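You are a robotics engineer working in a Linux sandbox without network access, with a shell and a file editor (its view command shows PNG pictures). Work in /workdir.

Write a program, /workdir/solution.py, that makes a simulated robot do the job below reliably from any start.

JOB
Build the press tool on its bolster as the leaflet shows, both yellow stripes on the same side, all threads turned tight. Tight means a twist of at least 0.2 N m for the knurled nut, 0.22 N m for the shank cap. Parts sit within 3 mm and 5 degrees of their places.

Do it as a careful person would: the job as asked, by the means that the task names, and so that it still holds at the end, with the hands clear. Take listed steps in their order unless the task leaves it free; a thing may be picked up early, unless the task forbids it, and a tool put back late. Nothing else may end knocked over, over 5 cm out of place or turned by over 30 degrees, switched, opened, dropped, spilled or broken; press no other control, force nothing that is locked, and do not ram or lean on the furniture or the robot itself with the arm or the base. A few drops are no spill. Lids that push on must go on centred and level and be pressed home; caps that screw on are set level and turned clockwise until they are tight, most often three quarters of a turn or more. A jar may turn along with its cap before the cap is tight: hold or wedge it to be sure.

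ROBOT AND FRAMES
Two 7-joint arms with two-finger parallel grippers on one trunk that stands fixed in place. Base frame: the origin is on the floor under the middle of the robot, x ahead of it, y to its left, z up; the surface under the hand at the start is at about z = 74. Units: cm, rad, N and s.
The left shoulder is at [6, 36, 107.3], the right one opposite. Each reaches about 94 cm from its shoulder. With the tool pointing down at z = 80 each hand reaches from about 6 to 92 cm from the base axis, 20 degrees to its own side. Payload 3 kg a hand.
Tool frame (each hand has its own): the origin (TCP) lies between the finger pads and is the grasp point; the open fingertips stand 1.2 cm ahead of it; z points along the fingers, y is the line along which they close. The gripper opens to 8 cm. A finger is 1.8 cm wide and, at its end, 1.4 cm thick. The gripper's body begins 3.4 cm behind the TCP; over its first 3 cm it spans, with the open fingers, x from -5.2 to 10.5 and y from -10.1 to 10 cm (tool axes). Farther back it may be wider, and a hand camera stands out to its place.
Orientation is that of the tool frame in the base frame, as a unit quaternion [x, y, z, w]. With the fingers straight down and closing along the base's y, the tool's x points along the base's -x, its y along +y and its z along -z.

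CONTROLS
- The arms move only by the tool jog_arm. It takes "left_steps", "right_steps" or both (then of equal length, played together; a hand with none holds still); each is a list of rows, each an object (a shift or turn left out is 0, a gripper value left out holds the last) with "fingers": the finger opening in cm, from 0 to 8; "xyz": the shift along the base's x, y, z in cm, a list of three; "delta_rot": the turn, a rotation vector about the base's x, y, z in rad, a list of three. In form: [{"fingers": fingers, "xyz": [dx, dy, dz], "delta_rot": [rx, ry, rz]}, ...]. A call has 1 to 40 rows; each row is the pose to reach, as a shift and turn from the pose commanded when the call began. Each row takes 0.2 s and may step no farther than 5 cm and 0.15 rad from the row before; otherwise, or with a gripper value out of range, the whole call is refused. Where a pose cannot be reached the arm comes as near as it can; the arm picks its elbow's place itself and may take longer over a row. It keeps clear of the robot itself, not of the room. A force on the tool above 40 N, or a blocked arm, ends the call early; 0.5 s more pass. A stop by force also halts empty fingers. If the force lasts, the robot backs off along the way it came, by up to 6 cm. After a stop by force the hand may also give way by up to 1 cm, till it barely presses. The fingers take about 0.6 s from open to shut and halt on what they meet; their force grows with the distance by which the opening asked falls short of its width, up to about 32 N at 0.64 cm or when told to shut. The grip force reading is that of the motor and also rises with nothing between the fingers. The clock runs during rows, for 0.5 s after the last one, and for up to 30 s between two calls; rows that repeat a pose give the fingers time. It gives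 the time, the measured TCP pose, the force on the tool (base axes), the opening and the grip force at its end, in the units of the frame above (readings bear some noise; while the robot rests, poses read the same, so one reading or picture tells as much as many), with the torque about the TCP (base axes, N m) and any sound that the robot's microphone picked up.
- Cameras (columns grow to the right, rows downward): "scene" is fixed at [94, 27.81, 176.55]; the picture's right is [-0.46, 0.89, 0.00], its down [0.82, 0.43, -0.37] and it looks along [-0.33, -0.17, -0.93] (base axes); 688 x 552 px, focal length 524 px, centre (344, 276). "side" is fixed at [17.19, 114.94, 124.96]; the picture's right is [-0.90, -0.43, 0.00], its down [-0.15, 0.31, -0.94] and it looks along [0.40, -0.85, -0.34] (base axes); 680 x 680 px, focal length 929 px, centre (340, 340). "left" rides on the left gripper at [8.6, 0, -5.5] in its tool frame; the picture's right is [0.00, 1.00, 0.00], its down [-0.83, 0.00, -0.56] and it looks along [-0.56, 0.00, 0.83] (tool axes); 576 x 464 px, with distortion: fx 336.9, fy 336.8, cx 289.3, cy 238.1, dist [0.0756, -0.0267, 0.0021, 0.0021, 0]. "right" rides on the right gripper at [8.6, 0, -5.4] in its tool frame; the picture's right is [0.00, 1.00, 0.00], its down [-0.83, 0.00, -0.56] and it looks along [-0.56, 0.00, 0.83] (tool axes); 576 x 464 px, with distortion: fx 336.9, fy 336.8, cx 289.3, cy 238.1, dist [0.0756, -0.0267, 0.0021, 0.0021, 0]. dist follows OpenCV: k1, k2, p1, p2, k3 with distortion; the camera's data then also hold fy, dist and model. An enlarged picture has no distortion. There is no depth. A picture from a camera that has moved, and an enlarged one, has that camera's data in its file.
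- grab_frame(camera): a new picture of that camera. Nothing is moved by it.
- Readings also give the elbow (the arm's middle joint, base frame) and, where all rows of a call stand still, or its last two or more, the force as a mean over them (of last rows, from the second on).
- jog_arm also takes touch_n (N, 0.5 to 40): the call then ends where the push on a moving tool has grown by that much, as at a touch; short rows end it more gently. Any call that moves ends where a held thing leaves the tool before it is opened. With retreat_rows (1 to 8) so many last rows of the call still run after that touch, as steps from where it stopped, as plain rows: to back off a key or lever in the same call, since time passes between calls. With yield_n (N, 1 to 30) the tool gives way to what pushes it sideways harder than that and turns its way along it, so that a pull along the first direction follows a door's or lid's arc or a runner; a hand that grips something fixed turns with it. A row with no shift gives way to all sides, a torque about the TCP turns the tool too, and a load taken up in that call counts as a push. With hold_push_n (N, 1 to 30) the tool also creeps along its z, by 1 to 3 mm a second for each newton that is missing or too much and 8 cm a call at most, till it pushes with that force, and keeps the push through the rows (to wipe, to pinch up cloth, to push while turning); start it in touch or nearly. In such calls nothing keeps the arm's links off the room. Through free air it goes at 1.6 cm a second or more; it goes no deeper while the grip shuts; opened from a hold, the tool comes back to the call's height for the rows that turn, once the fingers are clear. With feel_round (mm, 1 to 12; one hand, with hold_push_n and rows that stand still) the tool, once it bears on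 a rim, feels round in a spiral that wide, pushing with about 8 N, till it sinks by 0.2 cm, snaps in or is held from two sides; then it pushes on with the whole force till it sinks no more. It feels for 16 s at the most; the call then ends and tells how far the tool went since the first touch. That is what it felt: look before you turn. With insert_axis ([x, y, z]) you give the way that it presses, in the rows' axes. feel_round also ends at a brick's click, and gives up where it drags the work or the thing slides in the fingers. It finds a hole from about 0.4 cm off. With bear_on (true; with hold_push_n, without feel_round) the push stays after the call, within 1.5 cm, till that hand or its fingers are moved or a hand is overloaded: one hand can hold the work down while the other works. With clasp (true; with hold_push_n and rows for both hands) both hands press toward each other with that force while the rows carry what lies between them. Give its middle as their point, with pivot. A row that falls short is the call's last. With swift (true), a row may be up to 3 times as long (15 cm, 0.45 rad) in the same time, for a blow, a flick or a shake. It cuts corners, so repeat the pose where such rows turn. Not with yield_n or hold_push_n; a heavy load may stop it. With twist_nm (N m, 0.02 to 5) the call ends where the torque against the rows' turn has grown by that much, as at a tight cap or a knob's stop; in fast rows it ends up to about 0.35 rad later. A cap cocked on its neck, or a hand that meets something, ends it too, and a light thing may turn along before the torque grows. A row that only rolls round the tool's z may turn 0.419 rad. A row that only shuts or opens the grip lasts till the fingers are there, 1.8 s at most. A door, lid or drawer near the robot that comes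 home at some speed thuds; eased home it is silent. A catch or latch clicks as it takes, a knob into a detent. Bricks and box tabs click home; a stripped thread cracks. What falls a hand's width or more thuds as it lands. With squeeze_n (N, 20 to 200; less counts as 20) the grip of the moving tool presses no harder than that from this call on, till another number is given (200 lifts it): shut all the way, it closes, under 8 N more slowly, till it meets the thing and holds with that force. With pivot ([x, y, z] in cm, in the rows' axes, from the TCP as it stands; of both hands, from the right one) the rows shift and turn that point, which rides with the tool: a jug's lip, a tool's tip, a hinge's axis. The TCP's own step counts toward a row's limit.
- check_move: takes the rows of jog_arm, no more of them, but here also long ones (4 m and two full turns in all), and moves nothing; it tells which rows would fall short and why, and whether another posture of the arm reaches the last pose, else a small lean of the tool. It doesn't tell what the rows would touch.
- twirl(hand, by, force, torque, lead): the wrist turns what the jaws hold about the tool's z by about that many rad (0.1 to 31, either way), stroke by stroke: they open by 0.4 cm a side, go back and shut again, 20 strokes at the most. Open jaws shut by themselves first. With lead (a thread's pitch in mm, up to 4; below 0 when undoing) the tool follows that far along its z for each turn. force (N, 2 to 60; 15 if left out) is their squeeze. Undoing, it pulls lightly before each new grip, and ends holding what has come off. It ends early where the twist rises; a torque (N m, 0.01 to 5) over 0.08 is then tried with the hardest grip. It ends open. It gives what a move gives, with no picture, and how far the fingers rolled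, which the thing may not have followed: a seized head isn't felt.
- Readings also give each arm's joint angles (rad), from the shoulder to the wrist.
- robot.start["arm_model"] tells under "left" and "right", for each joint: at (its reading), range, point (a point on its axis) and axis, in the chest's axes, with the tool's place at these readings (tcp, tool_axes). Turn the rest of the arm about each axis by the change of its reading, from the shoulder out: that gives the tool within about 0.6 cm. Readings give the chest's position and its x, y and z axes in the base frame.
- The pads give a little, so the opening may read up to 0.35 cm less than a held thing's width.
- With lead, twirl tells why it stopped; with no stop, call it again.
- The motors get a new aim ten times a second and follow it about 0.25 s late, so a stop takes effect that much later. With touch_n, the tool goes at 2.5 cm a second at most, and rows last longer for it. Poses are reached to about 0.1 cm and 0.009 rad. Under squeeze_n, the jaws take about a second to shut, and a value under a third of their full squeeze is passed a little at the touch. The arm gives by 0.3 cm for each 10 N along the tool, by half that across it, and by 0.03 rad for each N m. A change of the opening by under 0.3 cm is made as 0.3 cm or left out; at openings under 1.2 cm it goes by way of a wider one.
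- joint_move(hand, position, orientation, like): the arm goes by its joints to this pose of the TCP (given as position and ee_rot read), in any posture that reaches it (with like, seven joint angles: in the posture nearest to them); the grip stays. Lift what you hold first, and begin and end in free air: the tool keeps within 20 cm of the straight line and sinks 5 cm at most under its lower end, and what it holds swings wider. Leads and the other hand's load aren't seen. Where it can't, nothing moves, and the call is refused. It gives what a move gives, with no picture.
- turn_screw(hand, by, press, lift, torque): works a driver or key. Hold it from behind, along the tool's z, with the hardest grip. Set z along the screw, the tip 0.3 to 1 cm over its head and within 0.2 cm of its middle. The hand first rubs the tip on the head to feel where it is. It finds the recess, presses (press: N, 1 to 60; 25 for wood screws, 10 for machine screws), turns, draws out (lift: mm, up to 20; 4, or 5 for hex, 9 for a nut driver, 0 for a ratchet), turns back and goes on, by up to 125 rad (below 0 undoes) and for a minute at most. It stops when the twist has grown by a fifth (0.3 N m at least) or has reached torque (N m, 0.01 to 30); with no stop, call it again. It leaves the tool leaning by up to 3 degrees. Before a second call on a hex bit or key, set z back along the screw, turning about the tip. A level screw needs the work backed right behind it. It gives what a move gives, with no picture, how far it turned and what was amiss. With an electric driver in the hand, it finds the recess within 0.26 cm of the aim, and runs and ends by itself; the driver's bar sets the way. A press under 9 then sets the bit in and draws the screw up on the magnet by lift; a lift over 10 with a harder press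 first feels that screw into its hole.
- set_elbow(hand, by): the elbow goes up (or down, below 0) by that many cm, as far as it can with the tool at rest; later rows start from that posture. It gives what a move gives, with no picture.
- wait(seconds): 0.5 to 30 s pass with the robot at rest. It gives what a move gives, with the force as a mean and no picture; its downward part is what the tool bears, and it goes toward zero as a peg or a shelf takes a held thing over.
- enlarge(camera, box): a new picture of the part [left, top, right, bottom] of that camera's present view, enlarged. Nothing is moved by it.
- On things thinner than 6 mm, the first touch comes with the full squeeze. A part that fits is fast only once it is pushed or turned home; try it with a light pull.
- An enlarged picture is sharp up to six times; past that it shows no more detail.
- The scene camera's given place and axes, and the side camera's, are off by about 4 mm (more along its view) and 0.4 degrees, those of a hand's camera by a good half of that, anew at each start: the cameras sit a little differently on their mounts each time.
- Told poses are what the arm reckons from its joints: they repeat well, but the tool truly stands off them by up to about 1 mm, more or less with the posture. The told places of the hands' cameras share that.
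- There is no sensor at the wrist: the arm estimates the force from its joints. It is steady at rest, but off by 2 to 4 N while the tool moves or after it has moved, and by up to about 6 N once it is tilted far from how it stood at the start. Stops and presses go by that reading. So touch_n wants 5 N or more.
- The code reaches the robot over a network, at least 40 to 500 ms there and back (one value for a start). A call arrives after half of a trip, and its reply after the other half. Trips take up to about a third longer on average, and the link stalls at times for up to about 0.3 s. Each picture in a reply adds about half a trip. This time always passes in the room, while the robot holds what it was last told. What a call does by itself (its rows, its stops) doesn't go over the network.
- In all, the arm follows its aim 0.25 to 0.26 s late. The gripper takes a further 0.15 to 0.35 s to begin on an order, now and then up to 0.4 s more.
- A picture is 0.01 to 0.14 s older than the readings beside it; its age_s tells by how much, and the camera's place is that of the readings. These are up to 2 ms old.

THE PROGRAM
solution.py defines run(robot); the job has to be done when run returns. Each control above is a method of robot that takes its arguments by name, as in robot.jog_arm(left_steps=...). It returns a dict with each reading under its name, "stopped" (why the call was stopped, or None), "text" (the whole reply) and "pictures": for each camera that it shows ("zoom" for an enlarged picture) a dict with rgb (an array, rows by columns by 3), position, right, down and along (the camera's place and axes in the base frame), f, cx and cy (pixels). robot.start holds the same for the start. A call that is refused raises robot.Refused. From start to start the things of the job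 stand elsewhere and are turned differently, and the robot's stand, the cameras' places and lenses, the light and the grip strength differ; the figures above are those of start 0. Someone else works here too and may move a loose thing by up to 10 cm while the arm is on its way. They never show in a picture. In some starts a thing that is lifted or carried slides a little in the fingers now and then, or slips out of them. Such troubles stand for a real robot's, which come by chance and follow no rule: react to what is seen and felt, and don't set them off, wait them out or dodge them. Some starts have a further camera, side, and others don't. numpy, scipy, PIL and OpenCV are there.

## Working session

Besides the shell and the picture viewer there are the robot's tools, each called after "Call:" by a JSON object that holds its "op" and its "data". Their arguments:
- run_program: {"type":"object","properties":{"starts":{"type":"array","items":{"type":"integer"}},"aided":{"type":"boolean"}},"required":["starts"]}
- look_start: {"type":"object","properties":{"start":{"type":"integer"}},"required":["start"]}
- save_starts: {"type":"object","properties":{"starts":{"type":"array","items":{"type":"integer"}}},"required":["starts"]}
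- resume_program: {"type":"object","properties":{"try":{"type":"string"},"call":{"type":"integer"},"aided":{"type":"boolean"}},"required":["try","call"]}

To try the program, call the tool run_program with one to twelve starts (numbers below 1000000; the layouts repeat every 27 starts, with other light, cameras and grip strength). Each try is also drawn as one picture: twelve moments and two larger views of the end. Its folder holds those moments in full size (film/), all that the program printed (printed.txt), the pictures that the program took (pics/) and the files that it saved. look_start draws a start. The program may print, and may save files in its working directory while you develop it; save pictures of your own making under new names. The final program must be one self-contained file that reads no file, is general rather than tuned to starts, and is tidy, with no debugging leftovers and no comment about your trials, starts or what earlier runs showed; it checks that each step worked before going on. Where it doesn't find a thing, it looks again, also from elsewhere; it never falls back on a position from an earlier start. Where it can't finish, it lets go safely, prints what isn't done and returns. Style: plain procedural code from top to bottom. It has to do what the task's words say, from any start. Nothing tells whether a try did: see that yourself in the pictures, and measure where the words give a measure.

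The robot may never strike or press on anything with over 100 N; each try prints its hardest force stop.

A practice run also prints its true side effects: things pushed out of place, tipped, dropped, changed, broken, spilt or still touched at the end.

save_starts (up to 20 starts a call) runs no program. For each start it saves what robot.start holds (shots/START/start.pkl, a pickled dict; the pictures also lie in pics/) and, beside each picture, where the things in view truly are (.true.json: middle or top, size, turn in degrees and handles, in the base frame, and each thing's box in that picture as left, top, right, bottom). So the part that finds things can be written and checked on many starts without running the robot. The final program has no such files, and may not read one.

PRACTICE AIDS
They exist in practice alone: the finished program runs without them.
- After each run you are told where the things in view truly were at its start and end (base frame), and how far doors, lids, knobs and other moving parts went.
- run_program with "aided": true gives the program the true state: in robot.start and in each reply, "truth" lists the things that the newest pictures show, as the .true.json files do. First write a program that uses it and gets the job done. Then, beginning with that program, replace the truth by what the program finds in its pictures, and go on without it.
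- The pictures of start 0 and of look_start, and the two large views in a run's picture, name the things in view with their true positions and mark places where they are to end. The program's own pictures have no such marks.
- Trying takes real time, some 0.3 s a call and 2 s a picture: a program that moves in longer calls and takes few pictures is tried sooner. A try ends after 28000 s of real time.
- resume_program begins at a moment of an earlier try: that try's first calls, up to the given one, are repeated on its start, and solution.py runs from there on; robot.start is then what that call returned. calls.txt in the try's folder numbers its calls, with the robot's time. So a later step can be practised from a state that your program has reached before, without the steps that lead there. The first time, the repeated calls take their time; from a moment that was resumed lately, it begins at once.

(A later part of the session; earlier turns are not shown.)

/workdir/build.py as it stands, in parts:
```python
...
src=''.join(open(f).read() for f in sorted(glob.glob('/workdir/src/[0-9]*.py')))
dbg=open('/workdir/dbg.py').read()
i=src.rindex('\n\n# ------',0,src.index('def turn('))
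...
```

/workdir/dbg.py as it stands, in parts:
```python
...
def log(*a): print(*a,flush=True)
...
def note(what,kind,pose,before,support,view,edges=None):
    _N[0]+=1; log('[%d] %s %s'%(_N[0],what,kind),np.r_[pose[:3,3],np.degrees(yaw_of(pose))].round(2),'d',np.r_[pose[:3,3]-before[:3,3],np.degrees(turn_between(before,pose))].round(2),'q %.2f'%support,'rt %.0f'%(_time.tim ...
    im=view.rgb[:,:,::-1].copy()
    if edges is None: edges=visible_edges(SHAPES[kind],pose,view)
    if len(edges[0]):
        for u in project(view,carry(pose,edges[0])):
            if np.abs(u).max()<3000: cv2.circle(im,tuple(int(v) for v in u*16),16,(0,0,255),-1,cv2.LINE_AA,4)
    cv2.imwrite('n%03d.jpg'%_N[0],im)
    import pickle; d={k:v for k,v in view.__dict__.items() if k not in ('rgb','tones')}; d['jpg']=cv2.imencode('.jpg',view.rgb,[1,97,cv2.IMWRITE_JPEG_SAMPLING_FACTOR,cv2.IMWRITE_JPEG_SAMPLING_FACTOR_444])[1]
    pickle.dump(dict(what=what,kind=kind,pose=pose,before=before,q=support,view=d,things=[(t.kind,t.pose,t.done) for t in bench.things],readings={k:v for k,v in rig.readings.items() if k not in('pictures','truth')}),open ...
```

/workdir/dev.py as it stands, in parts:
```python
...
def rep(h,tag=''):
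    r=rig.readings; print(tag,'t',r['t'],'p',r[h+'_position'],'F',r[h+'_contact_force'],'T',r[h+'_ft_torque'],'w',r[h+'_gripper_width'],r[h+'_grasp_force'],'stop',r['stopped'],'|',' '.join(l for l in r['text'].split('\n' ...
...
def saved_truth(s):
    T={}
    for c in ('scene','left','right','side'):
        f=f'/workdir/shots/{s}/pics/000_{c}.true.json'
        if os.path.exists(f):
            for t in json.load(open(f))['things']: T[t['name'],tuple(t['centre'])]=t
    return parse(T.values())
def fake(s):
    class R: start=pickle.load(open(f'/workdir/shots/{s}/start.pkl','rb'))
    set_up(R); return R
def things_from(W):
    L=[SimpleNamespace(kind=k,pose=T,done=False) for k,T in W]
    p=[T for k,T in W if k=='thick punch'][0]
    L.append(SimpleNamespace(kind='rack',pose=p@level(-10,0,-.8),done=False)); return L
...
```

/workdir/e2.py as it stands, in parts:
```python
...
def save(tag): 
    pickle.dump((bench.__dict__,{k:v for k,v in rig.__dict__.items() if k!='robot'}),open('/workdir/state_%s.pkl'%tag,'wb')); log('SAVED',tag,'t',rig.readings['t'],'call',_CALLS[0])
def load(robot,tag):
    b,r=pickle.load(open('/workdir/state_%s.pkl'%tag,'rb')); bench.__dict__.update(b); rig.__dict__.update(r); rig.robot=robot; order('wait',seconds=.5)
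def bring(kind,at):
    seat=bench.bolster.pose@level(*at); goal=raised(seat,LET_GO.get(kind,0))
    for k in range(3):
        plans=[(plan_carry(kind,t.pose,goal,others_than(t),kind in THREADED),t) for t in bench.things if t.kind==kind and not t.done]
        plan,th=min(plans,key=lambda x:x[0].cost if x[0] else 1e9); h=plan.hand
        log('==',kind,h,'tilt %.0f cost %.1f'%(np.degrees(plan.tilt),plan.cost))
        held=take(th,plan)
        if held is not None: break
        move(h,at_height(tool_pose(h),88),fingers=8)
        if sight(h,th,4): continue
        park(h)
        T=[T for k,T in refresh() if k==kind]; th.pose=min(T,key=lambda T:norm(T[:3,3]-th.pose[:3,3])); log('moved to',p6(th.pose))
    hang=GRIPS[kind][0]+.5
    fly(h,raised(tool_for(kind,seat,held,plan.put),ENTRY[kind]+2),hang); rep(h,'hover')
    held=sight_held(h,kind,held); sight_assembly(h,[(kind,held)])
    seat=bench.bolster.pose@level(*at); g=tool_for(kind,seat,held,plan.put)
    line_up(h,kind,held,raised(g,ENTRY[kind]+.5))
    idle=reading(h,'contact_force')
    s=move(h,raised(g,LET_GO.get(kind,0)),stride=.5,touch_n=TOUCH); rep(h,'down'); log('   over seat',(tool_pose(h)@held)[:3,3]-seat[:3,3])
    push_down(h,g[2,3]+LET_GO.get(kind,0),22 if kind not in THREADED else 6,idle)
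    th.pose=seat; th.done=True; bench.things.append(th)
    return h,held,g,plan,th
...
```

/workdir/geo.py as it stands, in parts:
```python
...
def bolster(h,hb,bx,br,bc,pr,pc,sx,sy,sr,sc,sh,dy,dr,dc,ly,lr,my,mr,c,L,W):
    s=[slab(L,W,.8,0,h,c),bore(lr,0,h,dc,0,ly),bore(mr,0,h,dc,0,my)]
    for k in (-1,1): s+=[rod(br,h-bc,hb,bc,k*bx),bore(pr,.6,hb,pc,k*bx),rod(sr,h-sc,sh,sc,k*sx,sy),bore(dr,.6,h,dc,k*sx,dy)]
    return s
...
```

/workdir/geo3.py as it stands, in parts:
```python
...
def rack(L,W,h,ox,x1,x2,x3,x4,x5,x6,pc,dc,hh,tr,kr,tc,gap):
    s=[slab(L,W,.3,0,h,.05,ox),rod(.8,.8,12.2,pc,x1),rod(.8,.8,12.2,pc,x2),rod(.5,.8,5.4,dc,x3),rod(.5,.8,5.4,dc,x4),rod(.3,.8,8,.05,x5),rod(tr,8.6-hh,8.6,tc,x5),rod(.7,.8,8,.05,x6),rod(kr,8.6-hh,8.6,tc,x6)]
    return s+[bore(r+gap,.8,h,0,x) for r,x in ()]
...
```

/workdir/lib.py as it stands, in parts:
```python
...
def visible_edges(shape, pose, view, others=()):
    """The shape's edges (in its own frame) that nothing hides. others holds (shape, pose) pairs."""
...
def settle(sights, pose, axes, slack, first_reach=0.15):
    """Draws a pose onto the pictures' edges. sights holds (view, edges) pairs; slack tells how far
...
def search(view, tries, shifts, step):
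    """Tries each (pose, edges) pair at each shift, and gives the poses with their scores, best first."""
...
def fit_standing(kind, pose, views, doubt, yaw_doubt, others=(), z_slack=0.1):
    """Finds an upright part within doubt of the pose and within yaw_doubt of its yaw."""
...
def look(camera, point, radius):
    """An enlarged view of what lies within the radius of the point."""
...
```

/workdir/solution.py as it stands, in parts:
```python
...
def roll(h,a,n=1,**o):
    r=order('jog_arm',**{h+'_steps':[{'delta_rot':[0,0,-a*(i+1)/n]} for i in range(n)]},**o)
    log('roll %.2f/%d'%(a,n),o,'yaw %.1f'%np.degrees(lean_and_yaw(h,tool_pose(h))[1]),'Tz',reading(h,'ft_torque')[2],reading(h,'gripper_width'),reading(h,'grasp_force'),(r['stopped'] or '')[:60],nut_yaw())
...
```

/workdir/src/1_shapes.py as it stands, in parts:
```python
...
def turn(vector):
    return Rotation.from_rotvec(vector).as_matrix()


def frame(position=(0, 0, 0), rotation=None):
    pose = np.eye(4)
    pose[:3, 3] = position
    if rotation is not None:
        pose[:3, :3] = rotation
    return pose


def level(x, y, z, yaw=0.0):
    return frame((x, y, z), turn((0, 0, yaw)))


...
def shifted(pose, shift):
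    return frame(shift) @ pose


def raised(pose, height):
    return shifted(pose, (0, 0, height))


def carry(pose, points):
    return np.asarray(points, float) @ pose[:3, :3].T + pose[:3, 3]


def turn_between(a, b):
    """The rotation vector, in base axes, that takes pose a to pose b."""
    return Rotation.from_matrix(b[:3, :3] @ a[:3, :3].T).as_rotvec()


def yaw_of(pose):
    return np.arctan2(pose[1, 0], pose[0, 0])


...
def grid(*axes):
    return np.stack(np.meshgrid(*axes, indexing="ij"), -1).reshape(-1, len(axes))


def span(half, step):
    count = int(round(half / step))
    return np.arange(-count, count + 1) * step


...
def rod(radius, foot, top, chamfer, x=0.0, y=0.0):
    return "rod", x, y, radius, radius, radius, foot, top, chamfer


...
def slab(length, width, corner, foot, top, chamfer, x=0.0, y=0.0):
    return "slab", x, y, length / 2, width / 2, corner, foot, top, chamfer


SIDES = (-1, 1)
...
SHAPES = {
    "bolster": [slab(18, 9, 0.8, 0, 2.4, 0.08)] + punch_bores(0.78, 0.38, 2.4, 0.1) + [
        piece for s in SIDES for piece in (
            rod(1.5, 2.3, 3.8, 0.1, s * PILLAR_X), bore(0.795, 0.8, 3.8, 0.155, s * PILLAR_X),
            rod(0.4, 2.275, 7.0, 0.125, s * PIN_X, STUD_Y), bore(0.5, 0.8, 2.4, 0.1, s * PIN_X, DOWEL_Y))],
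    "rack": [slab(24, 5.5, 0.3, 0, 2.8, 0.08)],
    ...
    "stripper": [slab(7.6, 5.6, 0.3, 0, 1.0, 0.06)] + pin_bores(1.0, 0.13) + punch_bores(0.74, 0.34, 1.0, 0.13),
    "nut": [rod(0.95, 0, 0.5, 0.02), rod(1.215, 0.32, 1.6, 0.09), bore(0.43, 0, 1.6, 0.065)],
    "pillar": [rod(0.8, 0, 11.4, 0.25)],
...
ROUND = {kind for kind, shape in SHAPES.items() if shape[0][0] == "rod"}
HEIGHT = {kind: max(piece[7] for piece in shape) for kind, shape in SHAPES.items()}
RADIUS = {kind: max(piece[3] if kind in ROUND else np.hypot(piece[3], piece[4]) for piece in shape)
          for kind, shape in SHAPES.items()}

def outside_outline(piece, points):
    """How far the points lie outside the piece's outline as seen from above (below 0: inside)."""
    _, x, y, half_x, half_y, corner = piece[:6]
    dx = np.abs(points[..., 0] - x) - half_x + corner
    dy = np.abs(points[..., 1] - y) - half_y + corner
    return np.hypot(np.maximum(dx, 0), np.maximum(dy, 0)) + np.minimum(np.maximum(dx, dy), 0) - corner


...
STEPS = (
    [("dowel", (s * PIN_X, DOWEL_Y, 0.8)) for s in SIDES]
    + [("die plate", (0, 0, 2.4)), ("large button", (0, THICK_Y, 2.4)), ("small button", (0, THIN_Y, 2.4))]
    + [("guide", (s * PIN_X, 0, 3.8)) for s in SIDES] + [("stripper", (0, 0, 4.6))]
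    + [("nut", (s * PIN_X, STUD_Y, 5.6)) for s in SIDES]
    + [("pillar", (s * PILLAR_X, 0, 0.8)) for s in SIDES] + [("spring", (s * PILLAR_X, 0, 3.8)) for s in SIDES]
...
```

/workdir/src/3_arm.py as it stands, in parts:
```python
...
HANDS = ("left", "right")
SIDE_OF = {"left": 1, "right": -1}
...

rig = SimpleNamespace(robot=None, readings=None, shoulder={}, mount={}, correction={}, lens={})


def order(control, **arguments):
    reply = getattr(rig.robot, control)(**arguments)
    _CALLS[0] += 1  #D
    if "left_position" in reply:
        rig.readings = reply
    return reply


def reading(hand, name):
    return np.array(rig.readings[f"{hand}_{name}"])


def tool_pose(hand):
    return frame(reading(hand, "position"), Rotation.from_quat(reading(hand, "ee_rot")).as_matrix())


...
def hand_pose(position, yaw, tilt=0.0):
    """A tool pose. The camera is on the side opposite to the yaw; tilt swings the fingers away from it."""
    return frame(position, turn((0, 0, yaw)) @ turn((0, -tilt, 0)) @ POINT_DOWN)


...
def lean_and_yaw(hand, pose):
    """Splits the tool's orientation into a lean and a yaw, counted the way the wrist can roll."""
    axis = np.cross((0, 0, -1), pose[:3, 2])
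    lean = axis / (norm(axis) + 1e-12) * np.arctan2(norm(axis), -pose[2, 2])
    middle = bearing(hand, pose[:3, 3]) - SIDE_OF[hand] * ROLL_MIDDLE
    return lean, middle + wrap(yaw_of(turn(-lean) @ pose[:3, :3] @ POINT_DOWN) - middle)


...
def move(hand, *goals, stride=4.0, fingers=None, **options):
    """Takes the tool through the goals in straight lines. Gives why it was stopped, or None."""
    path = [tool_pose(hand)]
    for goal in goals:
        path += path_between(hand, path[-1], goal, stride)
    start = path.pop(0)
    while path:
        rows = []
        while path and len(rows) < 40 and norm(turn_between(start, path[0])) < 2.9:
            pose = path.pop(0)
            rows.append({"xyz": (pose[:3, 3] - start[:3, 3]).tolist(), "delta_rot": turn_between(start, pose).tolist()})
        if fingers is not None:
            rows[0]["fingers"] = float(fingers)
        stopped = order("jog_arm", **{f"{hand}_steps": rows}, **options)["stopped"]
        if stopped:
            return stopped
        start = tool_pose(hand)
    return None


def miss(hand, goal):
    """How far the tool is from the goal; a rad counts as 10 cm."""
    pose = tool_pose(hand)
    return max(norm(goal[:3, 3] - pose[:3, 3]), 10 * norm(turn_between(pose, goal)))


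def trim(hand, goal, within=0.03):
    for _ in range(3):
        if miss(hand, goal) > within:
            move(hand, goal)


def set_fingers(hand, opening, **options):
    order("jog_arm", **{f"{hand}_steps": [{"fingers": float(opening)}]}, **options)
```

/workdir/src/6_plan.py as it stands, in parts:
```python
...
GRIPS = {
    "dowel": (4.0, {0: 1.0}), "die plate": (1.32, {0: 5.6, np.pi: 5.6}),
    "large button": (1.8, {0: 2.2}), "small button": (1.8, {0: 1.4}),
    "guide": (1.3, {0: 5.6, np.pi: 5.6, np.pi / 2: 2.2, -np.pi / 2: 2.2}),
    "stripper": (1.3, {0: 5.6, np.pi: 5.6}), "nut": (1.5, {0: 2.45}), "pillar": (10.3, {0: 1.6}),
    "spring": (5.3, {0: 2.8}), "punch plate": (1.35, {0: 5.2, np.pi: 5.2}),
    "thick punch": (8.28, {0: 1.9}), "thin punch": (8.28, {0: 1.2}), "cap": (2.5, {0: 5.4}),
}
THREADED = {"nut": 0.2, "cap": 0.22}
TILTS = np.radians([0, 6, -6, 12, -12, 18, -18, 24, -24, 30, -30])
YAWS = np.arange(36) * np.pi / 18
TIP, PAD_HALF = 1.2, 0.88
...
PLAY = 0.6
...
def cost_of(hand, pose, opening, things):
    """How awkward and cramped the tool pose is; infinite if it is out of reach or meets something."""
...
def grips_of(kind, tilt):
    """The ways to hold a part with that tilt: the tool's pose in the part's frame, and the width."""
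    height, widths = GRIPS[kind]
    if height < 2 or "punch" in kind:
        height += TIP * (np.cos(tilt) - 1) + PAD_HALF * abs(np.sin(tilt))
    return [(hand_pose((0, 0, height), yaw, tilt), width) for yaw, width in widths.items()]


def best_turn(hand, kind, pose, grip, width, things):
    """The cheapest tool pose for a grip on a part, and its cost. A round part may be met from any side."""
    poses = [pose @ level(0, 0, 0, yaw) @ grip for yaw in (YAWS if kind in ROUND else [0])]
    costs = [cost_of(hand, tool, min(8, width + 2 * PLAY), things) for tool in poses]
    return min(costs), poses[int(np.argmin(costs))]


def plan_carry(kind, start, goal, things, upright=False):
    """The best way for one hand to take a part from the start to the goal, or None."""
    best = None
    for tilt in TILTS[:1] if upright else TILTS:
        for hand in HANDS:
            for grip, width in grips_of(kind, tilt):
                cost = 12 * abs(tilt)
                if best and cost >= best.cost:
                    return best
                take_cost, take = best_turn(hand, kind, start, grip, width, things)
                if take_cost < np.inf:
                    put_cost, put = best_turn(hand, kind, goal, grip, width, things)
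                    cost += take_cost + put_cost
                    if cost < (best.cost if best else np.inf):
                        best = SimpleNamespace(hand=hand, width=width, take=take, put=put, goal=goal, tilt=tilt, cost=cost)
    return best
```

```bash
cd /workdir && cp -r src src_bak1 && python3 - <<'E'
s=open('src/1_shapes.py').read()
s=s.replace('''def outside_outline(piece, points):''','''def build_on(kind, at):
    """Makes a part that sits at this place on the bolster a piece of the bolster's shape."""
    for form, x, y, half_x, half_y, corner, foot, top, chamfer in SHAPES[kind]:
        SHAPES["bolster"].append((form, x + at[0], y + at[1], half_x, half_y, corner, foot + at[2], top + at[2], chamfer))
    HEIGHT["bolster"] = max(HEIGHT["bolster"], at[2] + HEIGHT[kind])


def outside_outline(piece, points):''')
s=s.replace("rod(1.215, 0.32, 1.6, 0.09)","rod(1.235, 0.32, 1.6, 0.09)")
open('src/1_shapes.py','w').write(s)

s=open('src/3_arm.py').read()
s=s.replace('''rig = SimpleNamespace(robot=None, readings=None, shoulder={}, mount={}, correction={}, lens={})
''','''rig = SimpleNamespace(robot=None, readings=None, shoulder={}, mount={}, correction={}, lens={}, load=None)


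class Trouble(Exception):
    """A step did not work."""


def check(condition, trouble):
    if not condition:
        raise Trouble(trouble)
''')
s=s.replace('''        if stopped:
            return stopped
        start = tool_pose(hand)
    return None
''','''        if stopped or miss(hand, pose) > 1.5:
            return stopped or "the arm fell short"
        start = tool_pose(hand)
    return None


def go(hand, *goals, **options):
    """A move that must not be stopped."""
    stopped = move(hand, *goals, **options)
    check(not stopped, stopped)
''')
i=s.index('def trim('); j=s.index('def set_fingers')
s=s[:i]+s[j:]
s=s.replace('''def set_fingers(hand, opening, **options):
    order("jog_arm", **{f"{hand}_steps": [{"fingers": float(opening)}]}, **options)''','''def jog(hand, rows, **options):
    return order("jog_arm", **{f"{hand}_steps": rows}, **options)["stopped"]


def set_fingers(hand, opening):
    jog(hand, [{"fingers": float(opening)}])''')
s=s.replace('''        stopped = order("jog_arm", **{f"{hand}_steps": rows}, **options)["stopped"]
        if stopped or''','''        stopped = jog(hand, rows, **options)
        if stopped or''')
open('src/3_arm.py','w').write(s)

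s=open('src/6_plan.py').read()
s=s.replace('''"thick punch": (8.28, {0: 1.9}), "thin punch": (8.28, {0: 1.2}), "cap": (2.5, {0: 5.4}),''','''"thick punch": (7.75, {0: 1.9}), "thin punch": (7.75, {0: 1.2}), "cap": (4.6, {0: 2.5}),''')
s=s.replace('''THREADED = {"nut": 0.2, "cap": 0.22}
TILTS = np.radians([0, 6, -6, 12, -12, 18, -18, 24, -24, 30, -30])''','''TILTS = np.radians([0, 6, -6, 12, -12, 18, -18, -24, -30])''')
s=s.replace('''    if height < 2 or "punch" in kind:''','''    if height < 2:''')
i=s.index('def plan_carry')
s=s[:i]+'''def plan_carry(kind, start, goal, things, hands=HANDS):
    """The best way for one hand to take a part from the start to the goal, or None."""
    best = None
    for tilt in TILTS:
        for hand in hands:
            for grip, width in grips_of(kind, tilt):
                cost = 12 * abs(tilt)
                if best and cost >= best.cost:
                    return best
                take_cost, take = best_turn(hand, kind, start, grip, width, things)
                if take_cost < np.inf:
                    put_cost, put = best_turn(hand, kind, goal, grip, width, things)
                    cost += take_cost + put_cost
                    if cost < (best.cost if best else np.inf):
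                        best = SimpleNamespace(hand=hand, width=width, take=take, put=put, goal=goal, cost=cost)
    return best


def free_spots(kind, things):
    """A few places on the table, well apart, where a part can be set down; the roomiest first."""
    spots = grid(np.arange(54, 75, 2.0), np.arange(-40, 41, 2.0), [bench.height])
    gaps = np.min([outside_outline(piece, carry(inv(thing.pose), spots)) - 0.3 * piece[7]
                   for thing in things for piece in SHAPES[thing.kind]], 0) - RADIUS[kind]
    merit = np.where(gaps > 0.8, np.minimum(gaps, 7) - 0.04 * np.abs(spots[:, 1]), -np.inf)
    chosen = []
    while len(chosen) < 8 and merit.max() > -np.inf:
        chosen.append(spots[merit.argmax()])
        merit[norm(spots - chosen[-1], axis=1) < 7] = -np.inf
    return chosen


def plan_stopover(kind, start, goal, things):
    """A carry to a free place on the table from which the part can go on to the goal, or None."""
    if not plan_carry(kind, start, start, things):
        return None
    options = []
    for rank, spot in enumerate(free_spots(kind, bench.things)):
        for yaw in YAWS[:1] if kind in ROUND else YAWS[::4]:
            onward = plan_carry(kind, level(*spot, yaw), goal, things)
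            there = onward and plan_carry(kind, start, level(*spot, yaw), things)
            if there:
                options.append((there.cost + 2 * onward.cost + 0.5 * rank, there))
        if options and rank >= 2:
            break
    return min(options, key=lambda option: option[0])[1] if options else None


def plan_press(kind, pose, things):
    """The hand and the tool pose at which the shut fingertips bear on the middle of a part's top."""
    options = []
    for tilt in TILTS:
        touch = hand_pose((0, 0, HEIGHT[kind]), 0, tilt) @ frame((-PAD_HALF * np.sign(tilt), 0, -TIP))
        for hand in HANDS:
            for yaw in YAWS:
                tool = pose @ level(0, 0, 0, yaw) @ touch
                options.append((cost_of(hand, tool, 0, things) + 12 * abs(tilt) + (hand != bench.hand), hand, tool))
        cost, hand, tool = min(options, key=lambda option: option[0])
        if cost < 12 * abs(tilt) + 2:
            break
    check(cost < np.inf, f"no hand can press on the {kind}")
    return hand, tool


def plan_strokes(kind, pose, things):
    """The hand, its first pose and the clockwise stroke with which a threaded part is best turned."""
    options = []
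    for tilt in TILTS:
        grip, width = grips_of(kind, tilt)[0]
        for hand in HANDS:
            tools = [pose @ level(0, 0, 0, yaw) @ grip for yaw in YAWS]
            costs = np.array([cost_of(hand, tool, width + 2 * PLAY, things) for tool in tools])
            for count in (17, 13, 10, 7, 5):
                worst = np.max([np.roll(costs, shift) for shift in range(count + 1)], 0)
                cost = worst.min() + 12 * abs(tilt) + 30 / count + (hand != bench.hand)
                options.append((cost, hand, tools[worst.argmin()], count * YAWS[1]))
        cost, hand, tool, stroke = min(options, key=lambda option: option[0])
        if cost < 12 * abs(tilt) + 4:
            break
    check(cost < np.inf, f"no hand can turn the {kind}")
    return hand, tool, stroke
'''
open('src/6_plan.py','w').write(s)
E
cat > src/5_survey.py <<'E'


# ---------------------------------------------------------------- finding the parts on the bench

bench = SimpleNamespace(height=74.0, things=[], bolster=None, hand=None)
E
cat > src/7_handle.py <<'E'


# ---------------------------------------------------------------- moving about and measuring

TOUCH = 7.0


def at_height(pose, z):
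    return raised(pose, z - pose[2, 3])


def others_than(thing):
    return [other for other in bench.things if other is not thing]


def safe_height():
    """A height at which the tool, with what it holds, clears all that stands on the bench."""
    hanging = norm(rig.load.held[:3, 3]) + 0.5 if rig.load else TIP
    return max([bench.height + 12.2] + [thing.pose[2, 3] + HEIGHT[thing.kind] for thing in bench.things]) + hanging + 2.5


def fly(hand, goal, fingers=None):
    """Goes up, across and down to the goal."""
    here, safe = tool_pose(hand), safe_height()
    if here[2, 3] < safe - 0.5:
        go(hand, at_height(here, safe), stride=2.0)
    go(hand, at_height(goal, max(safe, goal[2, 3])), fingers=fingers)
    if goal[2, 3] < safe:
        go(hand, goal, stride=2.0)


def park(hand):
    rest = hand_pose((36, 62 * SIDE_OF[hand], 102), 0.7 * SIDE_OF[hand])
    if miss(hand, rest) > 2:
        fly(hand, rest)


def use(hand):
    """Gets the other hand out of the way."""
    park(HANDS[hand == "left"])
    bench.hand = hand


def hiding(hand, view, things):
    """The shapes, with their poses, that may hide something from a hand's camera."""
    half = reading(hand, "gripper_width") / 2
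    shapes = [([slab(1.9, 1.5, 0.01, -0.7, TIP + 0.05, 0, 0, side * (half + 0.72)),
                slab(2.2, 2.2, 0.01, -3.4, -0.6, 0, 0, side * (half + 1.75))], view.tool) for side in SIDES]
    return shapes + [(SHAPES[thing.kind], thing.pose) for thing in things if norm(thing.pose[:2, 3] - view.tool[:2, 3]) < 25]


def look_at(hand, kind, pose, margin):
    return look(hand, carry(pose, (0, 0, HEIGHT[kind] / 2)), min(9, max(RADIUS[kind], 0.4 * HEIGHT[kind])) + margin)


def sight(hand, thing, doubt, also=()):
    """Measures where a standing thing is. also holds further shapes, with their poses, that may hide it."""
    view = look_at(hand, thing.kind, thing.pose, min(doubt, 1.5) + 0.3)
    others = hiding(hand, view, others_than(thing)) + list(also)
    pose, support = fit_standing(thing.kind, thing.pose, [view], doubt, min(0.15, doubt / 8), others, z_slack=0.03)
    note("sight", thing.kind, pose, thing.pose, support, view)  #D
    check(support > 0.4, f"the {thing.kind} is not where it was")
    thing.pose = level(*pose[:3, 3], yaw_of(pose))


def sight_load():
    """Measures how the held part lies in the fingers, where it may have slid or turned."""
    hand, kind, held = rig.load.hand, rig.load.kind, rig.load.held
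    view = look_at(hand, kind, tool_pose(hand) @ held, 0.9)
    shape, fingers, step = SHAPES[kind], hiding(hand, view, []), 0.05
    edges = visible_edges(shape, view.tool @ held, view, fingers)
    lever = max(RADIUS[kind], norm(held[:3, 3]))
    tries = [(view.tool @ frame(rotation=turn((0, pitch, 0))) @ held, edges) for pitch in span(0.25, 1.5 * step / lever)]
    across, up = view.tool[:3, 1], (view.tool @ held)[:3, 2]
    axes = frame(view.tool[:3, 3], Rotation.from_matrix(np.c_[np.cross(across, up), across, up]).as_matrix())
    fits = []
    for sideways in (0.0, 0.8):
        pose = search(view, tries, grid(span(sideways, step), [0], span(1.2, step)) @ axes[:3, :3].T, step)[0][1]
        for reach in (0.1, 0.06):
            edges = visible_edges(shape, pose, view, fingers)
            pose, support = settle([(view, edges)], pose, axes, [sideways + 1e-4, 0.03, 0.2, 0.01, 0.05, 0.01], reach)
        note("held", kind, pose, view.tool @ held, support, view, edges)  #D
        fits.append((support - 0.15 * sideways, pose))
    support, pose = max(fits, key=lambda fit: fit[0])
    check(support > 0.3, f"the {kind} is not seen in the fingers")
    rig.load.held = inv(view.tool) @ pose


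def height_over(hand, kind, at):
    """Measures how far over its place on the bolster a part stands; infinite if it isn't seen there."""
    sight(hand, bench.bolster, 0.4, [(SHAPES[kind], bench.bolster.pose @ level(*at))])
    seat = bench.bolster.pose @ level(*at)
    view = look_at(hand, kind, seat, 1.0)
    others = hiding(hand, view, bench.things)
    tries = [raised(seat, z) for z in np.arange(0, ENTRY[kind] + 0.6, 0.5)]
    tries = [(pose, visible_edges(SHAPES[kind], pose, view, others)) for pose in tries]
    pose = search(view, tries, grid([0], [0], span(0.25, 0.05)), 0.1)[0][1]
    edges = visible_edges(SHAPES[kind], pose, view, others)
    pose, support = settle([(view, edges)], pose, frame(pose[:3, 3]), [0.003, 0.003, 0.3, 0.003, 0.003, 0.003], 0.12)
    note("seated", kind, pose, seat, support, view, edges)  #D
    return pose[2, 3] - seat[2, 3] if support > 0.35 else np.inf


# ---------------------------------------------------------------- handling the parts

# How far over its place a part first meets what it goes on or into.
ENTRY = {"dowel": 1.6, "die plate": 4.6, "large button": 1.4, "small button": 1.4, "guide": 3.2, "stripper": 2.4,
         "nut": 1.4, "pillar": 3.0, "spring": 8.4, "punch plate": 3.4, "thick punch": 7.0, "thin punch": 7.0, "cap": 2.0}
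# How far over its place it has found all its pins and holes.
CAUGHT = {"dowel": 1.25, "die plate": 1.0, "large button": 1.1, "small button": 1.1, "guide": 1.0, "stripper": 0.55,
          "nut": 1.1, "pillar": 2.4, "spring": 3.0, "punch plate": 1.0, "thick punch": 0.9, "thin punch": 0.9, "cap": 1.5}
# How much of its height ends up in a hole, where the fingertips can't follow.
SUNK = {"large button": 1.4, "small button": 1.4, "thick punch": 7.0, "thin punch": 7.0}
PUSH_FITS = {"dowel", "large button", "small button"}
PITCH = {"nut": 0.125, "cap": 0.15}
SEATED = 0.18


def push_down(hand, z, force, idle):
    """Presses the tool down to the height z with at most that force, giving way to what pushes it sideways,
    and eases off again. idle is the force that it reads in free air. Gives the height that it got to."""
    for _ in range(60):
        felt, height = reading(hand, "contact_force") - idle, tool_pose(hand)[2, 3]
        log("   push", tool_pose(hand)[:3, 3], felt, "short %.2f" % (height - z))  #D
        if height < z + 0.03 or felt[2] > force:
            break
        step = 0.4 if felt[2] < 3 and height > z + 0.5 else 0.18
        if jog(hand, [{"xyz": [0.008 * felt[0], 0.008 * felt[1], -step]}]):
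            return height
    if felt[2] > 5:
        jog(hand, [{"xyz": [0, 0, 0.025 * felt[2]]}])
    return height


def line_up(hand, goal, points):
    """Corrects the tool until the given points of its frame are over where the goal has them."""
    for _ in range(4):
        go(hand, goal, stride=1.0)
        error = carry(tool_pose(hand), points) - carry(goal, points)
        log("   line up", error[:, :2].ravel())  #D
        if norm(error[:, :2], axis=1).max() < 0.055:
            break


def open_for(width):
    return min(8.0, width + 2 * PLAY)


def take(thing, plan):
    """Picks a thing up, for a carry like the planned one."""
    hand, kind = plan.hand, thing.kind
    use(hand)
    fly(hand, at_height(plan.take, safe_height()), fingers=8)
    sight(hand, thing, 1.6)
    plan = plan_carry(kind, thing.pose, plan.goal, others_than(thing), [hand])
    check(plan, f"the {kind} lies out of this hand's reach")
    log("== take", kind, hand, "tilt %.0f cost %.1f" % (np.degrees(norm(lean_and_yaw(hand, plan.take)[0])), plan.cost))  #D
    grip = inv(thing.pose) @ plan.take
    go(hand, at_height(plan.take, tool_pose(hand)[2, 3]), fingers=open_for(plan.width))
    go(hand, at_height(plan.take, thing.pose[2, 3] + HEIGHT[kind] + TIP + 1.3), touch_n=TOUCH)
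    sight(hand, thing, 0.4)
    go(hand, thing.pose @ grip, stride=0.5, touch_n=TOUCH)
    held = inv(tool_pose(hand)) @ thing.pose
    set_fingers(hand, 0)
    rep(hand, "gripped %s %.2f" % (kind, miss(hand, thing.pose @ grip)))  #D
    check(abs(reading(hand, "gripper_width") - plan.width) < 0.4, f"the fingers missed the {kind}")
    held = shifted(held, (0, -carry(held, (0, 0, grip[2, 3]))[1], 0))
    rig.load = SimpleNamespace(kind=kind, held=held, home=thing.pose, **vars(plan))
    bench.things = others_than(thing)
    go(hand, raised(tool_pose(hand), 3.5), stride=0.6)


def tool_for(goal, like):
    """The tool pose that brings the held part to the goal; a round part leaves the tool turned like the given pose."""
    if rig.load.kind in ROUND:
        goal = goal @ level(0, 0, 0, yaw_of(inv(goal) @ like @ rig.load.held))
    return goal @ inv(rig.load.held)


def lower(goal, like, entry, force):
    """Lowers the held part from over its entry to the goal. Gives how far over the goal it stays."""
    hand, kind, held = rig.load.hand, rig.load.kind, rig.load.held
    tool = tool_for(goal, like)
    reach = 0 if kind in ROUND else 0.7 * RADIUS[kind]
    line_up(hand, raised(tool, entry + 0.5), carry(held, [(side * reach, 0, 0) for side in SIDES]))
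    idle = reading(hand, "contact_force")
    tips = carry(inv(held), [(side * PAD_HALF, 0, TIP) for side in SIDES])[:, 2].min()
    lowest = raised(tool, max(0, SUNK.get(kind, 0) + 0.08 - tips) if entry > 2 or force > 12 else 0)
    move(hand, lowest, stride=0.5, touch_n=TOUCH)
    rep(hand, "down")  #D
    return push_down(hand, lowest[2, 3], force, idle) - tool[2, 3]


def let_go():
    hand = rig.load.hand
    set_fingers(hand, open_for(rig.load.width))
    rise = HEIGHT[rig.load.kind] - norm(rig.load.held[:3, 3]) + TIP + 2.5
    rig.load = None
    go(hand, raised(tool_pose(hand), max(rise, 4)), stride=1.0)


def set_down(goal, like):
    """Sets the held part down on the table, or back in the rack."""
    hand, kind = rig.load.hand, rig.load.kind
    entry = 2.0 if goal[2, 3] > bench.height + 0.4 else 0.3
    fly(hand, raised(tool_for(goal, like), entry + 2))
    sight_load()
    lower(goal, like, entry, 5)
    bench.things.append(SimpleNamespace(kind=kind, pose=goal))
    let_go()


def put_on(at):
    """Puts the held part on the bolster as far as the fingers can take it."""
    hand, kind, like = rig.load.hand, rig.load.kind, rig.load.put
    fly(hand, raised(tool_for(bench.bolster.pose @ level(*at), like), ENTRY[kind] + 2))
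    for offset in ((0, 0), (0, 0), (0.12, 0), (-0.12, 0), (0, 0.12), (0, -0.12)):
        sight_load()
        sight(hand, bench.bolster, 0.6, [(SHAPES[kind], tool_pose(hand) @ rig.load.held)])
        seat = bench.bolster.pose @ level(*at) @ level(*offset, 0)
        over = lower(seat, like, ENTRY[kind], 22 if kind in PUSH_FITS else 7 if kind in PITCH else 12)
        log("   over the seat %.2f" % over)  #D
        if over < CAUGHT[kind]:
            return let_go()
        go(hand, at_height(tool_pose(hand), tool_for(seat, like)[2, 3] + ENTRY[kind] + 2), stride=1.0)
    raise Trouble(f"the {kind} does not go on")


def press_home(kind, at, over):
    """Presses a part that stands so far over its place home with the shut fingertips."""
    hand, tool = plan_press(kind, bench.bolster.pose @ level(*at), bench.things)
    if hand != bench.hand or miss(hand, tool) > 10:
        use(hand)
        fly(hand, raised(tool, over + 3), fingers=0)
    go(hand, raised(tool, over + 3), fingers=0)
    touch = inv(bench.bolster.pose) @ tool
    sight(hand, bench.bolster, 0.6, [(SHAPES[kind], bench.bolster.pose @ level(*at))])
    tool = bench.bolster.pose @ touch
    line_up(hand, raised(tool, over + 0.6), [(0, 0, TIP)])
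    idle = reading(hand, "contact_force")
    move(hand, tool, stride=0.5, touch_n=TOUCH)
    push_down(hand, tool[2, 3] - 0.3, 30, idle)
    go(hand, raised(tool, 3.5), stride=1.0)
    set_fingers(hand, 6)
    return hand


def spin(hand, angle, fingers, sink, **options):
    """Sets the fingers, then turns the tool clockwise about the upright through its TCP while it sinks."""
    upright = tool_pose(hand)[2, 2] < -0.999
    shares = np.linspace(0, 1, int(np.ceil(abs(angle) / (0.35 if upright else 0.12))) + 1)[1:]
    rows = [{"fingers": float(fingers)}] + [{"xyz": [0, 0, -sink * share], "delta_rot": [0, 0, -angle * share]} for share in shares]
    before = tool_pose(hand)
    stopped = jog(hand, rows, swift=bool(upright), **options)
    rep(hand, "spin %.2f of %.2f" % (-turn_between(before, tool_pose(hand))[2], angle))  #D
    return stopped, -turn_between(before, tool_pose(hand))[2]


def tighten(kind, at, over):
    """Runs a threaded part down stroke by stroke, and turns it on till the hardest grip slides over it."""
    hand, tool, stroke = plan_strokes(kind, bench.bolster.pose @ level(*at), bench.things)
    log("== tighten", kind, hand, "tilt %.0f stroke %.1f" % (np.degrees(norm(lean_and_yaw(hand, tool)[0])), stroke))  #D
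    opening, grip = open_for(GRIPS[kind][1][0]), inv(bench.bolster.pose) @ tool
    if hand != bench.hand or miss(hand, tool) > 10:
        use(hand)
        fly(hand, raised(tool, over + 3.5), fingers=opening)
    go(hand, raised(tool, over + 3.5), fingers=opening)
    sight(hand, bench.bolster, 0.6, [(SHAPES[kind], bench.bolster.pose @ level(*at))])
    tool = bench.bolster.pose @ grip
    line_up(hand, raised(tool, over + 3), [(0, 0, 0)])
    go(hand, raised(tool, over), stride=0.5, touch_n=TOUCH)
    left, stalls = over / PITCH[kind] * 2 * np.pi, 0
    while stalls < 2:
        check(left > -25, f"the {kind} does not get tight")
        sink = PITCH[kind] * stroke / (2 * np.pi) * (left > 0)
        stopped, turned = spin(hand, stroke, 0, sink + 0.08, twist_nm=0.28)
        left -= turned
        stalls = stalls + 1 if stopped and turned < 0.8 else 0
        if stopped:
            set_fingers(hand, opening)
            go(hand, raised(tool, max(0, left) * PITCH[kind] / (2 * np.pi)))
            if stalls == 1:
                spin(hand, min(stroke, 1.2), 0, 0)
                spin(hand, -min(stroke, 1.2), opening, 0)
        else:
            spin(hand, -stroke, opening, -0.08)
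    go(hand, raised(tool, over + 3.5), stride=1.0)
    return hand
E
cat > src/8_job.py <<'E'


# ---------------------------------------------------------------- the job

def fetch(kind, at):
    """Picks up a part for this place. One that can't go there in one carry is first set down elsewhere,
    and so is what stands in its way."""
    for _ in range(4):
        parts = [thing for thing in bench.things if thing.kind == kind]
        check(parts, f"no {kind} is to be seen")
        seat = bench.bolster.pose @ level(*at)
        goal = raised(seat, 0.8 * (kind in SUNK))
        plans = [(plan_carry(kind, part.pose, goal, others_than(part)), part) for part in parts]
        plan, part = min(plans, key=lambda pair: pair[0].cost if pair[0] else np.inf)
        if plan:
            return take(part, plan)
        thing, plan = plan_detour(parts, goal)
        take(thing, plan)
        set_down(rig.load.goal, rig.load.put)
    raise Trouble(f"the {kind} can't be brought to its place")


def plan_detour(parts, goal):
    """A thing to set down elsewhere, with the plan for it: one of the parts, or what blocks it."""
    for count in range(4):
        for part in parts:
            near = sorted((thing for thing in others_than(part) if thing.kind in GRIPS),
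                          key=lambda thing: norm(thing.pose[:2, 3] - part.pose[:2, 3]) - HEIGHT[thing.kind])[:count]
            rest = [thing for thing in others_than(part) if not any(thing is other for other in near)]
            plan = plan_stopover(part.kind, part.pose, goal, rest)
            if plan and not near:
                return part, plan
            if plan:
                blocker = near[-1]
                seat = bench.bolster.pose @ level(*dict(STEPS)[blocker.kind])
                plan = plan_stopover(blocker.kind, blocker.pose, raised(seat, 6), others_than(blocker))
                if plan:
                    return blocker, plan
    raise Trouble(f"no hand can get at the {parts[0].kind}")


def seat(kind, at):
    """Sees to it that a part that was put on sits home, and is tight if it has a thread."""
    over = height_over(bench.hand, kind, at)
    for attempt in range(3):
        check(over < np.inf, f"the {kind} is not seen on the bolster")
        if over < SEATED and (attempt or kind not in PITCH):
            return
        hand = tighten(kind, at, over) if kind in PITCH else press_home(kind, at, over)
        over = height_over(hand, kind, at)
    check(over < SEATED, f"the {kind} stays {over:.1f} cm over its place")
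E
cat > e3.py <<'E'
def run(robot):
    load(robot,'a2'); _CALLS[0]=350; bench.hand='right'; rig.load=None
    bench.things=[t for t in bench.things if (not t.done or t.kind=='bolster') and not(t.kind=='nut' and t.pose[1,3]<0)]
    for kind,at in STEPS[:9]: build_on(kind,at)
    go('right',raised(tool_pose('right'),5)); log(height_over('right',*STEPS[8]) if 0 else '')
    for i,(kind,at) in enumerate(STEPS):
        if i<9: continue
        fetch(kind,at); put_on(at); save('p%d'%i); seat(kind,at); build_on(kind,at); save('s%d'%i)
E
python3 - <<'E'
s=open('/workdir/e2.py').read()
s=s[:s.index('def bring(')]
s=s.replace("pickle.dump((bench.__dict__,","pickle.dump(({**bench.__dict__,'_s':SHAPES['bolster'],'_h':HEIGHT['bolster']},")
s=s.replace("bench.__dict__.update(b);","SHAPES['bolster']=b.pop('_s',SHAPES['bolster']); HEIGHT['bolster']=b.pop('_h',7); bench.__dict__.update(b);")
open('/workdir/e2.py','w').write(s)
s=open('/workdir/dbg.py').read()
s=s.replace("(t.kind,t.pose,t.done) for t in bench.things],","(t.kind,t.pose) for t in bench.things],shape=list(SHAPES['bolster']),load=rig.load,")
open('/workdir/dbg.py','w').write(s)
E
python3 build.py e2.py e3.py; cat > t_plan.py <<'E'
from dev import *
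import time,sys,copy
S0=list(SHAPES['bolster'])
for s in map(int,sys.argv[1:]):
    SHAPES['bolster'][:]=S0; HEIGHT['bolster']=7
    fake(s); bench.things=things_from(saved_truth(s)); bench.bolster=[t for t in bench.things if t.kind=='bolster'][0]; out=[]; t0=time.time()
    tl=lambda h,T:int(round(np.degrees(np.arcsin(-T[2,0]))))
    for kind,at in STEPS:
        seat=bench.bolster.pose@level(*at); goal=raised(seat,.8*(kind in SUNK))
        try:
          for k in range(4):
            parts=[t for t in bench.things if t.kind==kind]
            if not parts: break
            p,th=min([(plan_carry(kind,t.pose,goal,others_than(t)),t) for t in parts],key=lambda x:x[0].cost if x[0] else 1e9)
            if p:
                if p.cost>2: out.append('%s:%s%d(%.0f)'%(kind,p.hand[0],tl(p.hand,p.take),p.cost))
                bench.things=others_than(th); break
            th,p=plan_detour(parts,goal); out.append('DETOUR %s %s%d(%.0f)'%(th.kind,p.hand[0],tl(p.hand,p.take),p.cost)); th.pose=p.goal
          if kind in PITCH:
            h,T,st=plan_strokes(kind,seat,bench.things)
            if st<2.9 or tl(h,T): out.append('turn %s %s%d %.1f'%(kind,h[0],tl(h,T),st))
          if kind in PUSH_FITS:
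            h,T=plan_press(kind,seat,bench.things)
            if tl(h,T): out.append('press %s %d'%(kind,tl(h,T)))
        except Trouble as e: out.append('FAIL '+str(e))
        build_on(kind,at)
    print(s,'%.0fs'%(time.time()-t0),', '.join(out),flush=True)
E
(python3 t_plan.py 0 1 2 3 4 5 6 7 8 9 > v/p1.txt 2>&1 & python3 t_plan.py 10 11 12 13 14 15 16 17 18 19 > v/p2.txt 2>&1; wait); cat v/p1.txt v/p2.txt
```

```text
0 7s die plate:l0(5), DETOUR pillar l0(0), DETOUR pillar l0(0), guide:l-24(14), stripper:r0(3), spring:r6(4), spring:r0(2), punch plate:r0(4)
1 6s die plate:l0(4), guide:l-18(8), DETOUR thick punch l0(0), DETOUR guide l12(4), spring:l0(2), spring:r0(2)
2 4s spring:r0(2), spring:l12(6)
3 10s dowel:l12(3), DETOUR dowel l-6(2), dowel:r6(2), press dowel -6, DETOUR die plate l0(0), DETOUR large button l0(0), guide:l-24(7), DETOUR stripper r-18(6), turn nut r12 1.7, pillar:l-30(8), spring:r0(2), spring:r18(6), punch plate:r12(4), thick punch:l12(3), thin punch:l18(4)
4 4s pillar:l12(3), spring:r0(2), spring:r0(2)
5 4s die plate:l0(5), spring:l0(3), spring:r0(2)
6 3s die plate:l0(3), spring:l0(2), spring:r0(3), punch plate:r18(6)
7 3s stripper:r18(5), spring:l0(2), spring:l6(4)
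8 8s DETOUR thin punch l0(0), DETOUR small button l18(6), FAIL no hand can get at the guide, pillar:l12(3), spring:l0(2), spring:r0(2)
9 3s guide:l0(4), spring:r0(2), spring:r18(6), punch plate:r6(2)
10 5s die plate:l0(3), DETOUR large button l18(5), guide:l0(4), spring:l6(5), spring:r0(2), punch plate:r6(2)
11 8s dowel:l-6(3), DETOUR die plate l-24(6), DETOUR large button l0(0), DETOUR guide l0(0), FAIL no hand can get at the stripper, pillar:l12(3), pillar:l12(4), spring:r0(3), spring:r0(2), punch plate:r-12(6), thick punch:l12(4), thin punch:l12(3)
12 4s spring:r0(2), spring:r12(5), punch plate:r0(3)
13 3s die plate:l0(4), small button:l0(2), spring:r0(2), spring:l0(2)
14 4s die plate:l0(2), stripper:r12(3), spring:r0(2), spring:r-30(10), DETOUR punch plate r-30(10)
15 7s DETOUR guide l-6(6), DETOUR spring r0(0), spring:l0(2), spring:l0(4), DETOUR punch plate r0(0)
16 5s dowel:l6(2), press dowel -6, guide:l6(2), guide:l-6(4), stripper:l0(3), turn nut r12 1.7, pillar:l18(4), spring:l18(6), spring:r0(2), turn cap l6 2.3
17 3s spring:r0(2), spring:r0(2)
18 4s die plate:l0(5), DETOUR small button l-18(5), stripper:l0(4), spring:l-30(9), spring:r18(6), DETOUR punch plate r6(3)
19 3s die plate:l0(4), spring:l0(2), spring:r6(4), punch plate:r18(6)
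```

Call:
{"op": "resume_program", "data": {"try": "021_start5", "call": 349, "aided": true}}

```text
start 5: the program crashed; ended at 1158 s after 290 calls; force stops 0; side effects: none; picture: runs/024_start5/film.png
truly, at the start (base frame, cm): die set bolster middle [68.8, 6.5, 77.5], turned -89.0 degrees; guide pillar middle [79.1, 38.8, 80.5], turned -88.0 degrees; dowel pin middle [79.5, 30.0, 77.1], turned -88.0 degrees; strip guide middle [58.3, 20.9, 74.4], turned 89.0 degrees; urethane spring middle [57.2, -29.8, 76.5], turned 68.0 degrees; guide pillar middle [79.3, 34.3, 80.5], turned -88.0 degrees; dowel pin middle [79.6, 26.4, 77.1], turned -88.0 degrees; strip guide middle [67.1, 50.6, 74.4], turned 121.0 degrees; urethane spring middle [70.6, -8.2, 76.5], turned -172.0 degrees; die plate middle [54.0, 34.1, 74.7], turned 107.0 degrees; stripper plate middle [52.6, -9.2, 74.5], turned -141.0 degrees; punch plate middle [80.0, -15.0, 75.4], turned -85.0 degrees; small die button middle [72.0, 35.7, 74.7], turned -137.0 degrees; thin punch middle [79.8, 22.8, 78.7], turned -88.0 degrees; large die button middle [72.1, 43.5, 74.7], turned 94.0 degrees; thick punch middle [79.9, 18.8, 78.7], turned -88.0 degrees
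truly, at the end (base frame, cm): die set bolster middle [68.7, 6.5, 77.5], turned -88.0 degrees; guide pillar middle [69.0, -0.3, 80.5], turned -127.0 degrees; dowel pin middle [67.0, 9.2, 77.1], turned -16.0 degrees; strip guide middle [68.7, 9.3, 78.2], turned -88.0 degrees; urethane spring middle [69.0, -0.3, 80.3], turned 92.0 degrees; guide pillar middle [68.5, 13.3, 80.5], turned -108.0 degrees; dowel pin middle [67.2, 3.8, 77.1], turned -48.0 degrees; strip guide middle [68.8, 3.8, 78.2], turned -88.0 degrees; urethane spring middle [68.5, 13.4, 80.3], turned -128.0 degrees; die plate middle [68.7, 6.5, 77.1], turned -88.0 degrees; stripper plate middle [68.8, 6.5, 79.1], turned -88.0 degrees; punch plate middle [68.8, 6.5, 84.2], turned -88.0 degrees; thin punch middle [67.6, 6.5, 82.7], turned -34.0 degrees; thick punch middle [69.7, 6.5, 82.7], turned -98.0 degrees; knurled nut middle [69.2, 9.2, 80.4], turned 64.0 degrees; knurled nut middle [69.4, 3.8, 80.4], turned -174.0 degrees
   0.03  0.28  0.14] q 0.72 rt 701
   line up [0.023 0.017]
   push [67.56  6.5  87.81] [-0.4  0.   3.7] short 0.47
   push [67.57  6.5  87.81] [-1.2  0.6  5.7] short 0.47
   push [67.58  6.5  87.81] [-2.8  1.5  9. ] short 0.47
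   push [67.56  6.5  87.81] [-1.1  0.9 11.2] short 0.47
   push [67.56  6.5  87.81] [-2.2  1.5 14.8] short 0.47
   push [67.56  6.49 87.81] [-2.8  2.4 16.8] short 0.47
   push [67.57  6.49 87.81] [-4.3  3.1 20.3] short 0.47
   push [67.56  6.49 87.81] [-4.   2.1 23.5] short 0.47
   push [67.56  6.49 87.81] [-5.2  2.9 26.8] short 0.47
   push [67.57  6.49 87.81] [-6.9  3.2 31. ] short 0.47
[67] sight bolster [ 68.74   6.51  74.02 -87.71] d [-0.01 -0.02 -0.02  0.06  0.37 -0.14] q 0.71 rt 760
[68] seated thin punch [ 67.54   6.46  78.89 -87.71] d [ 0.    0.    0.26 -0.04  0.06 -0.  ] q 0.66 rt 762
[69] sight bolster [ 68.76   6.5   74.03 -87.55] d [ 0.02 -0.01  0.01  0.05  0.34  0.17] q 0.72 rt 764
   line up [-0.005  0.009]
   push [67.57  6.5  87.8 ] [-0.3 -0.1  2.5] short 0.47
   push [67.58  6.5  87.8 ] [-1.6  0.5  6.1] short 0.47
   push [67.58  6.5  87.8 ] [-3.4  1.2  9.8] short 0.47
   push [67.59  6.49 87.8 ] [-4.8  2.2 13.9] short 0.47
   push [67.59  6.49 87.8 ] [-4.6  3.3 16.7] short 0.47
   push [67.59  6.49 87.8 ] [-4.2  2.5 19.7] short 0.47
   push [67.59  6.48 87.8 ] [-4.9  2.8 21. ] short 0.47
   push [67.58  6.49 87.8 ] [-4.6  1.8 24.2] short 0.47
   push [67.58  6.49 87.8 ] [-5.7  2.7 27.6] short 0.47
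   push [67.57  6.49 87.8 ] [-3.5  2.5 30.5] short 0.47
[70] sight bolster [ 68.73   6.53  74.02 -87.7 ] d [-0.03  0.02 -0.01  0.11  0.42 -0.16] q 0.72 rt 824
[71] seated thin punch [ 67.53   6.48  78.89 -87.7 ] d [ 0.    0.    0.27  0.02  0.07 -0.  ] q 0.71 rt 825
Traceback (most recent call last):
  File "solution.py", line 1114, in run
    fetch(kind,at); put_on(at); save('p%d'%i); seat(kind,at); build_on(kind,at); save('s%d'%i)
                                               ~~~~^^^^^^^^^
  File "solution.py", line 1068, in seat
    check(over < SEATED, f"the {kind} stays {over:.1f} cm over its place")
    ~~~~~^^^^^^^^^^^^^^^^^^^^^^^^^^^^^^^^^^^^^^^^^^^^^^^^^^^^^^^^^^^^^^^^^
  File "solution.py", line 402, in check
    raise Trouble(trouble)
<run_path>.Trouble: the thin punch stays 0.3 cm over its place
```

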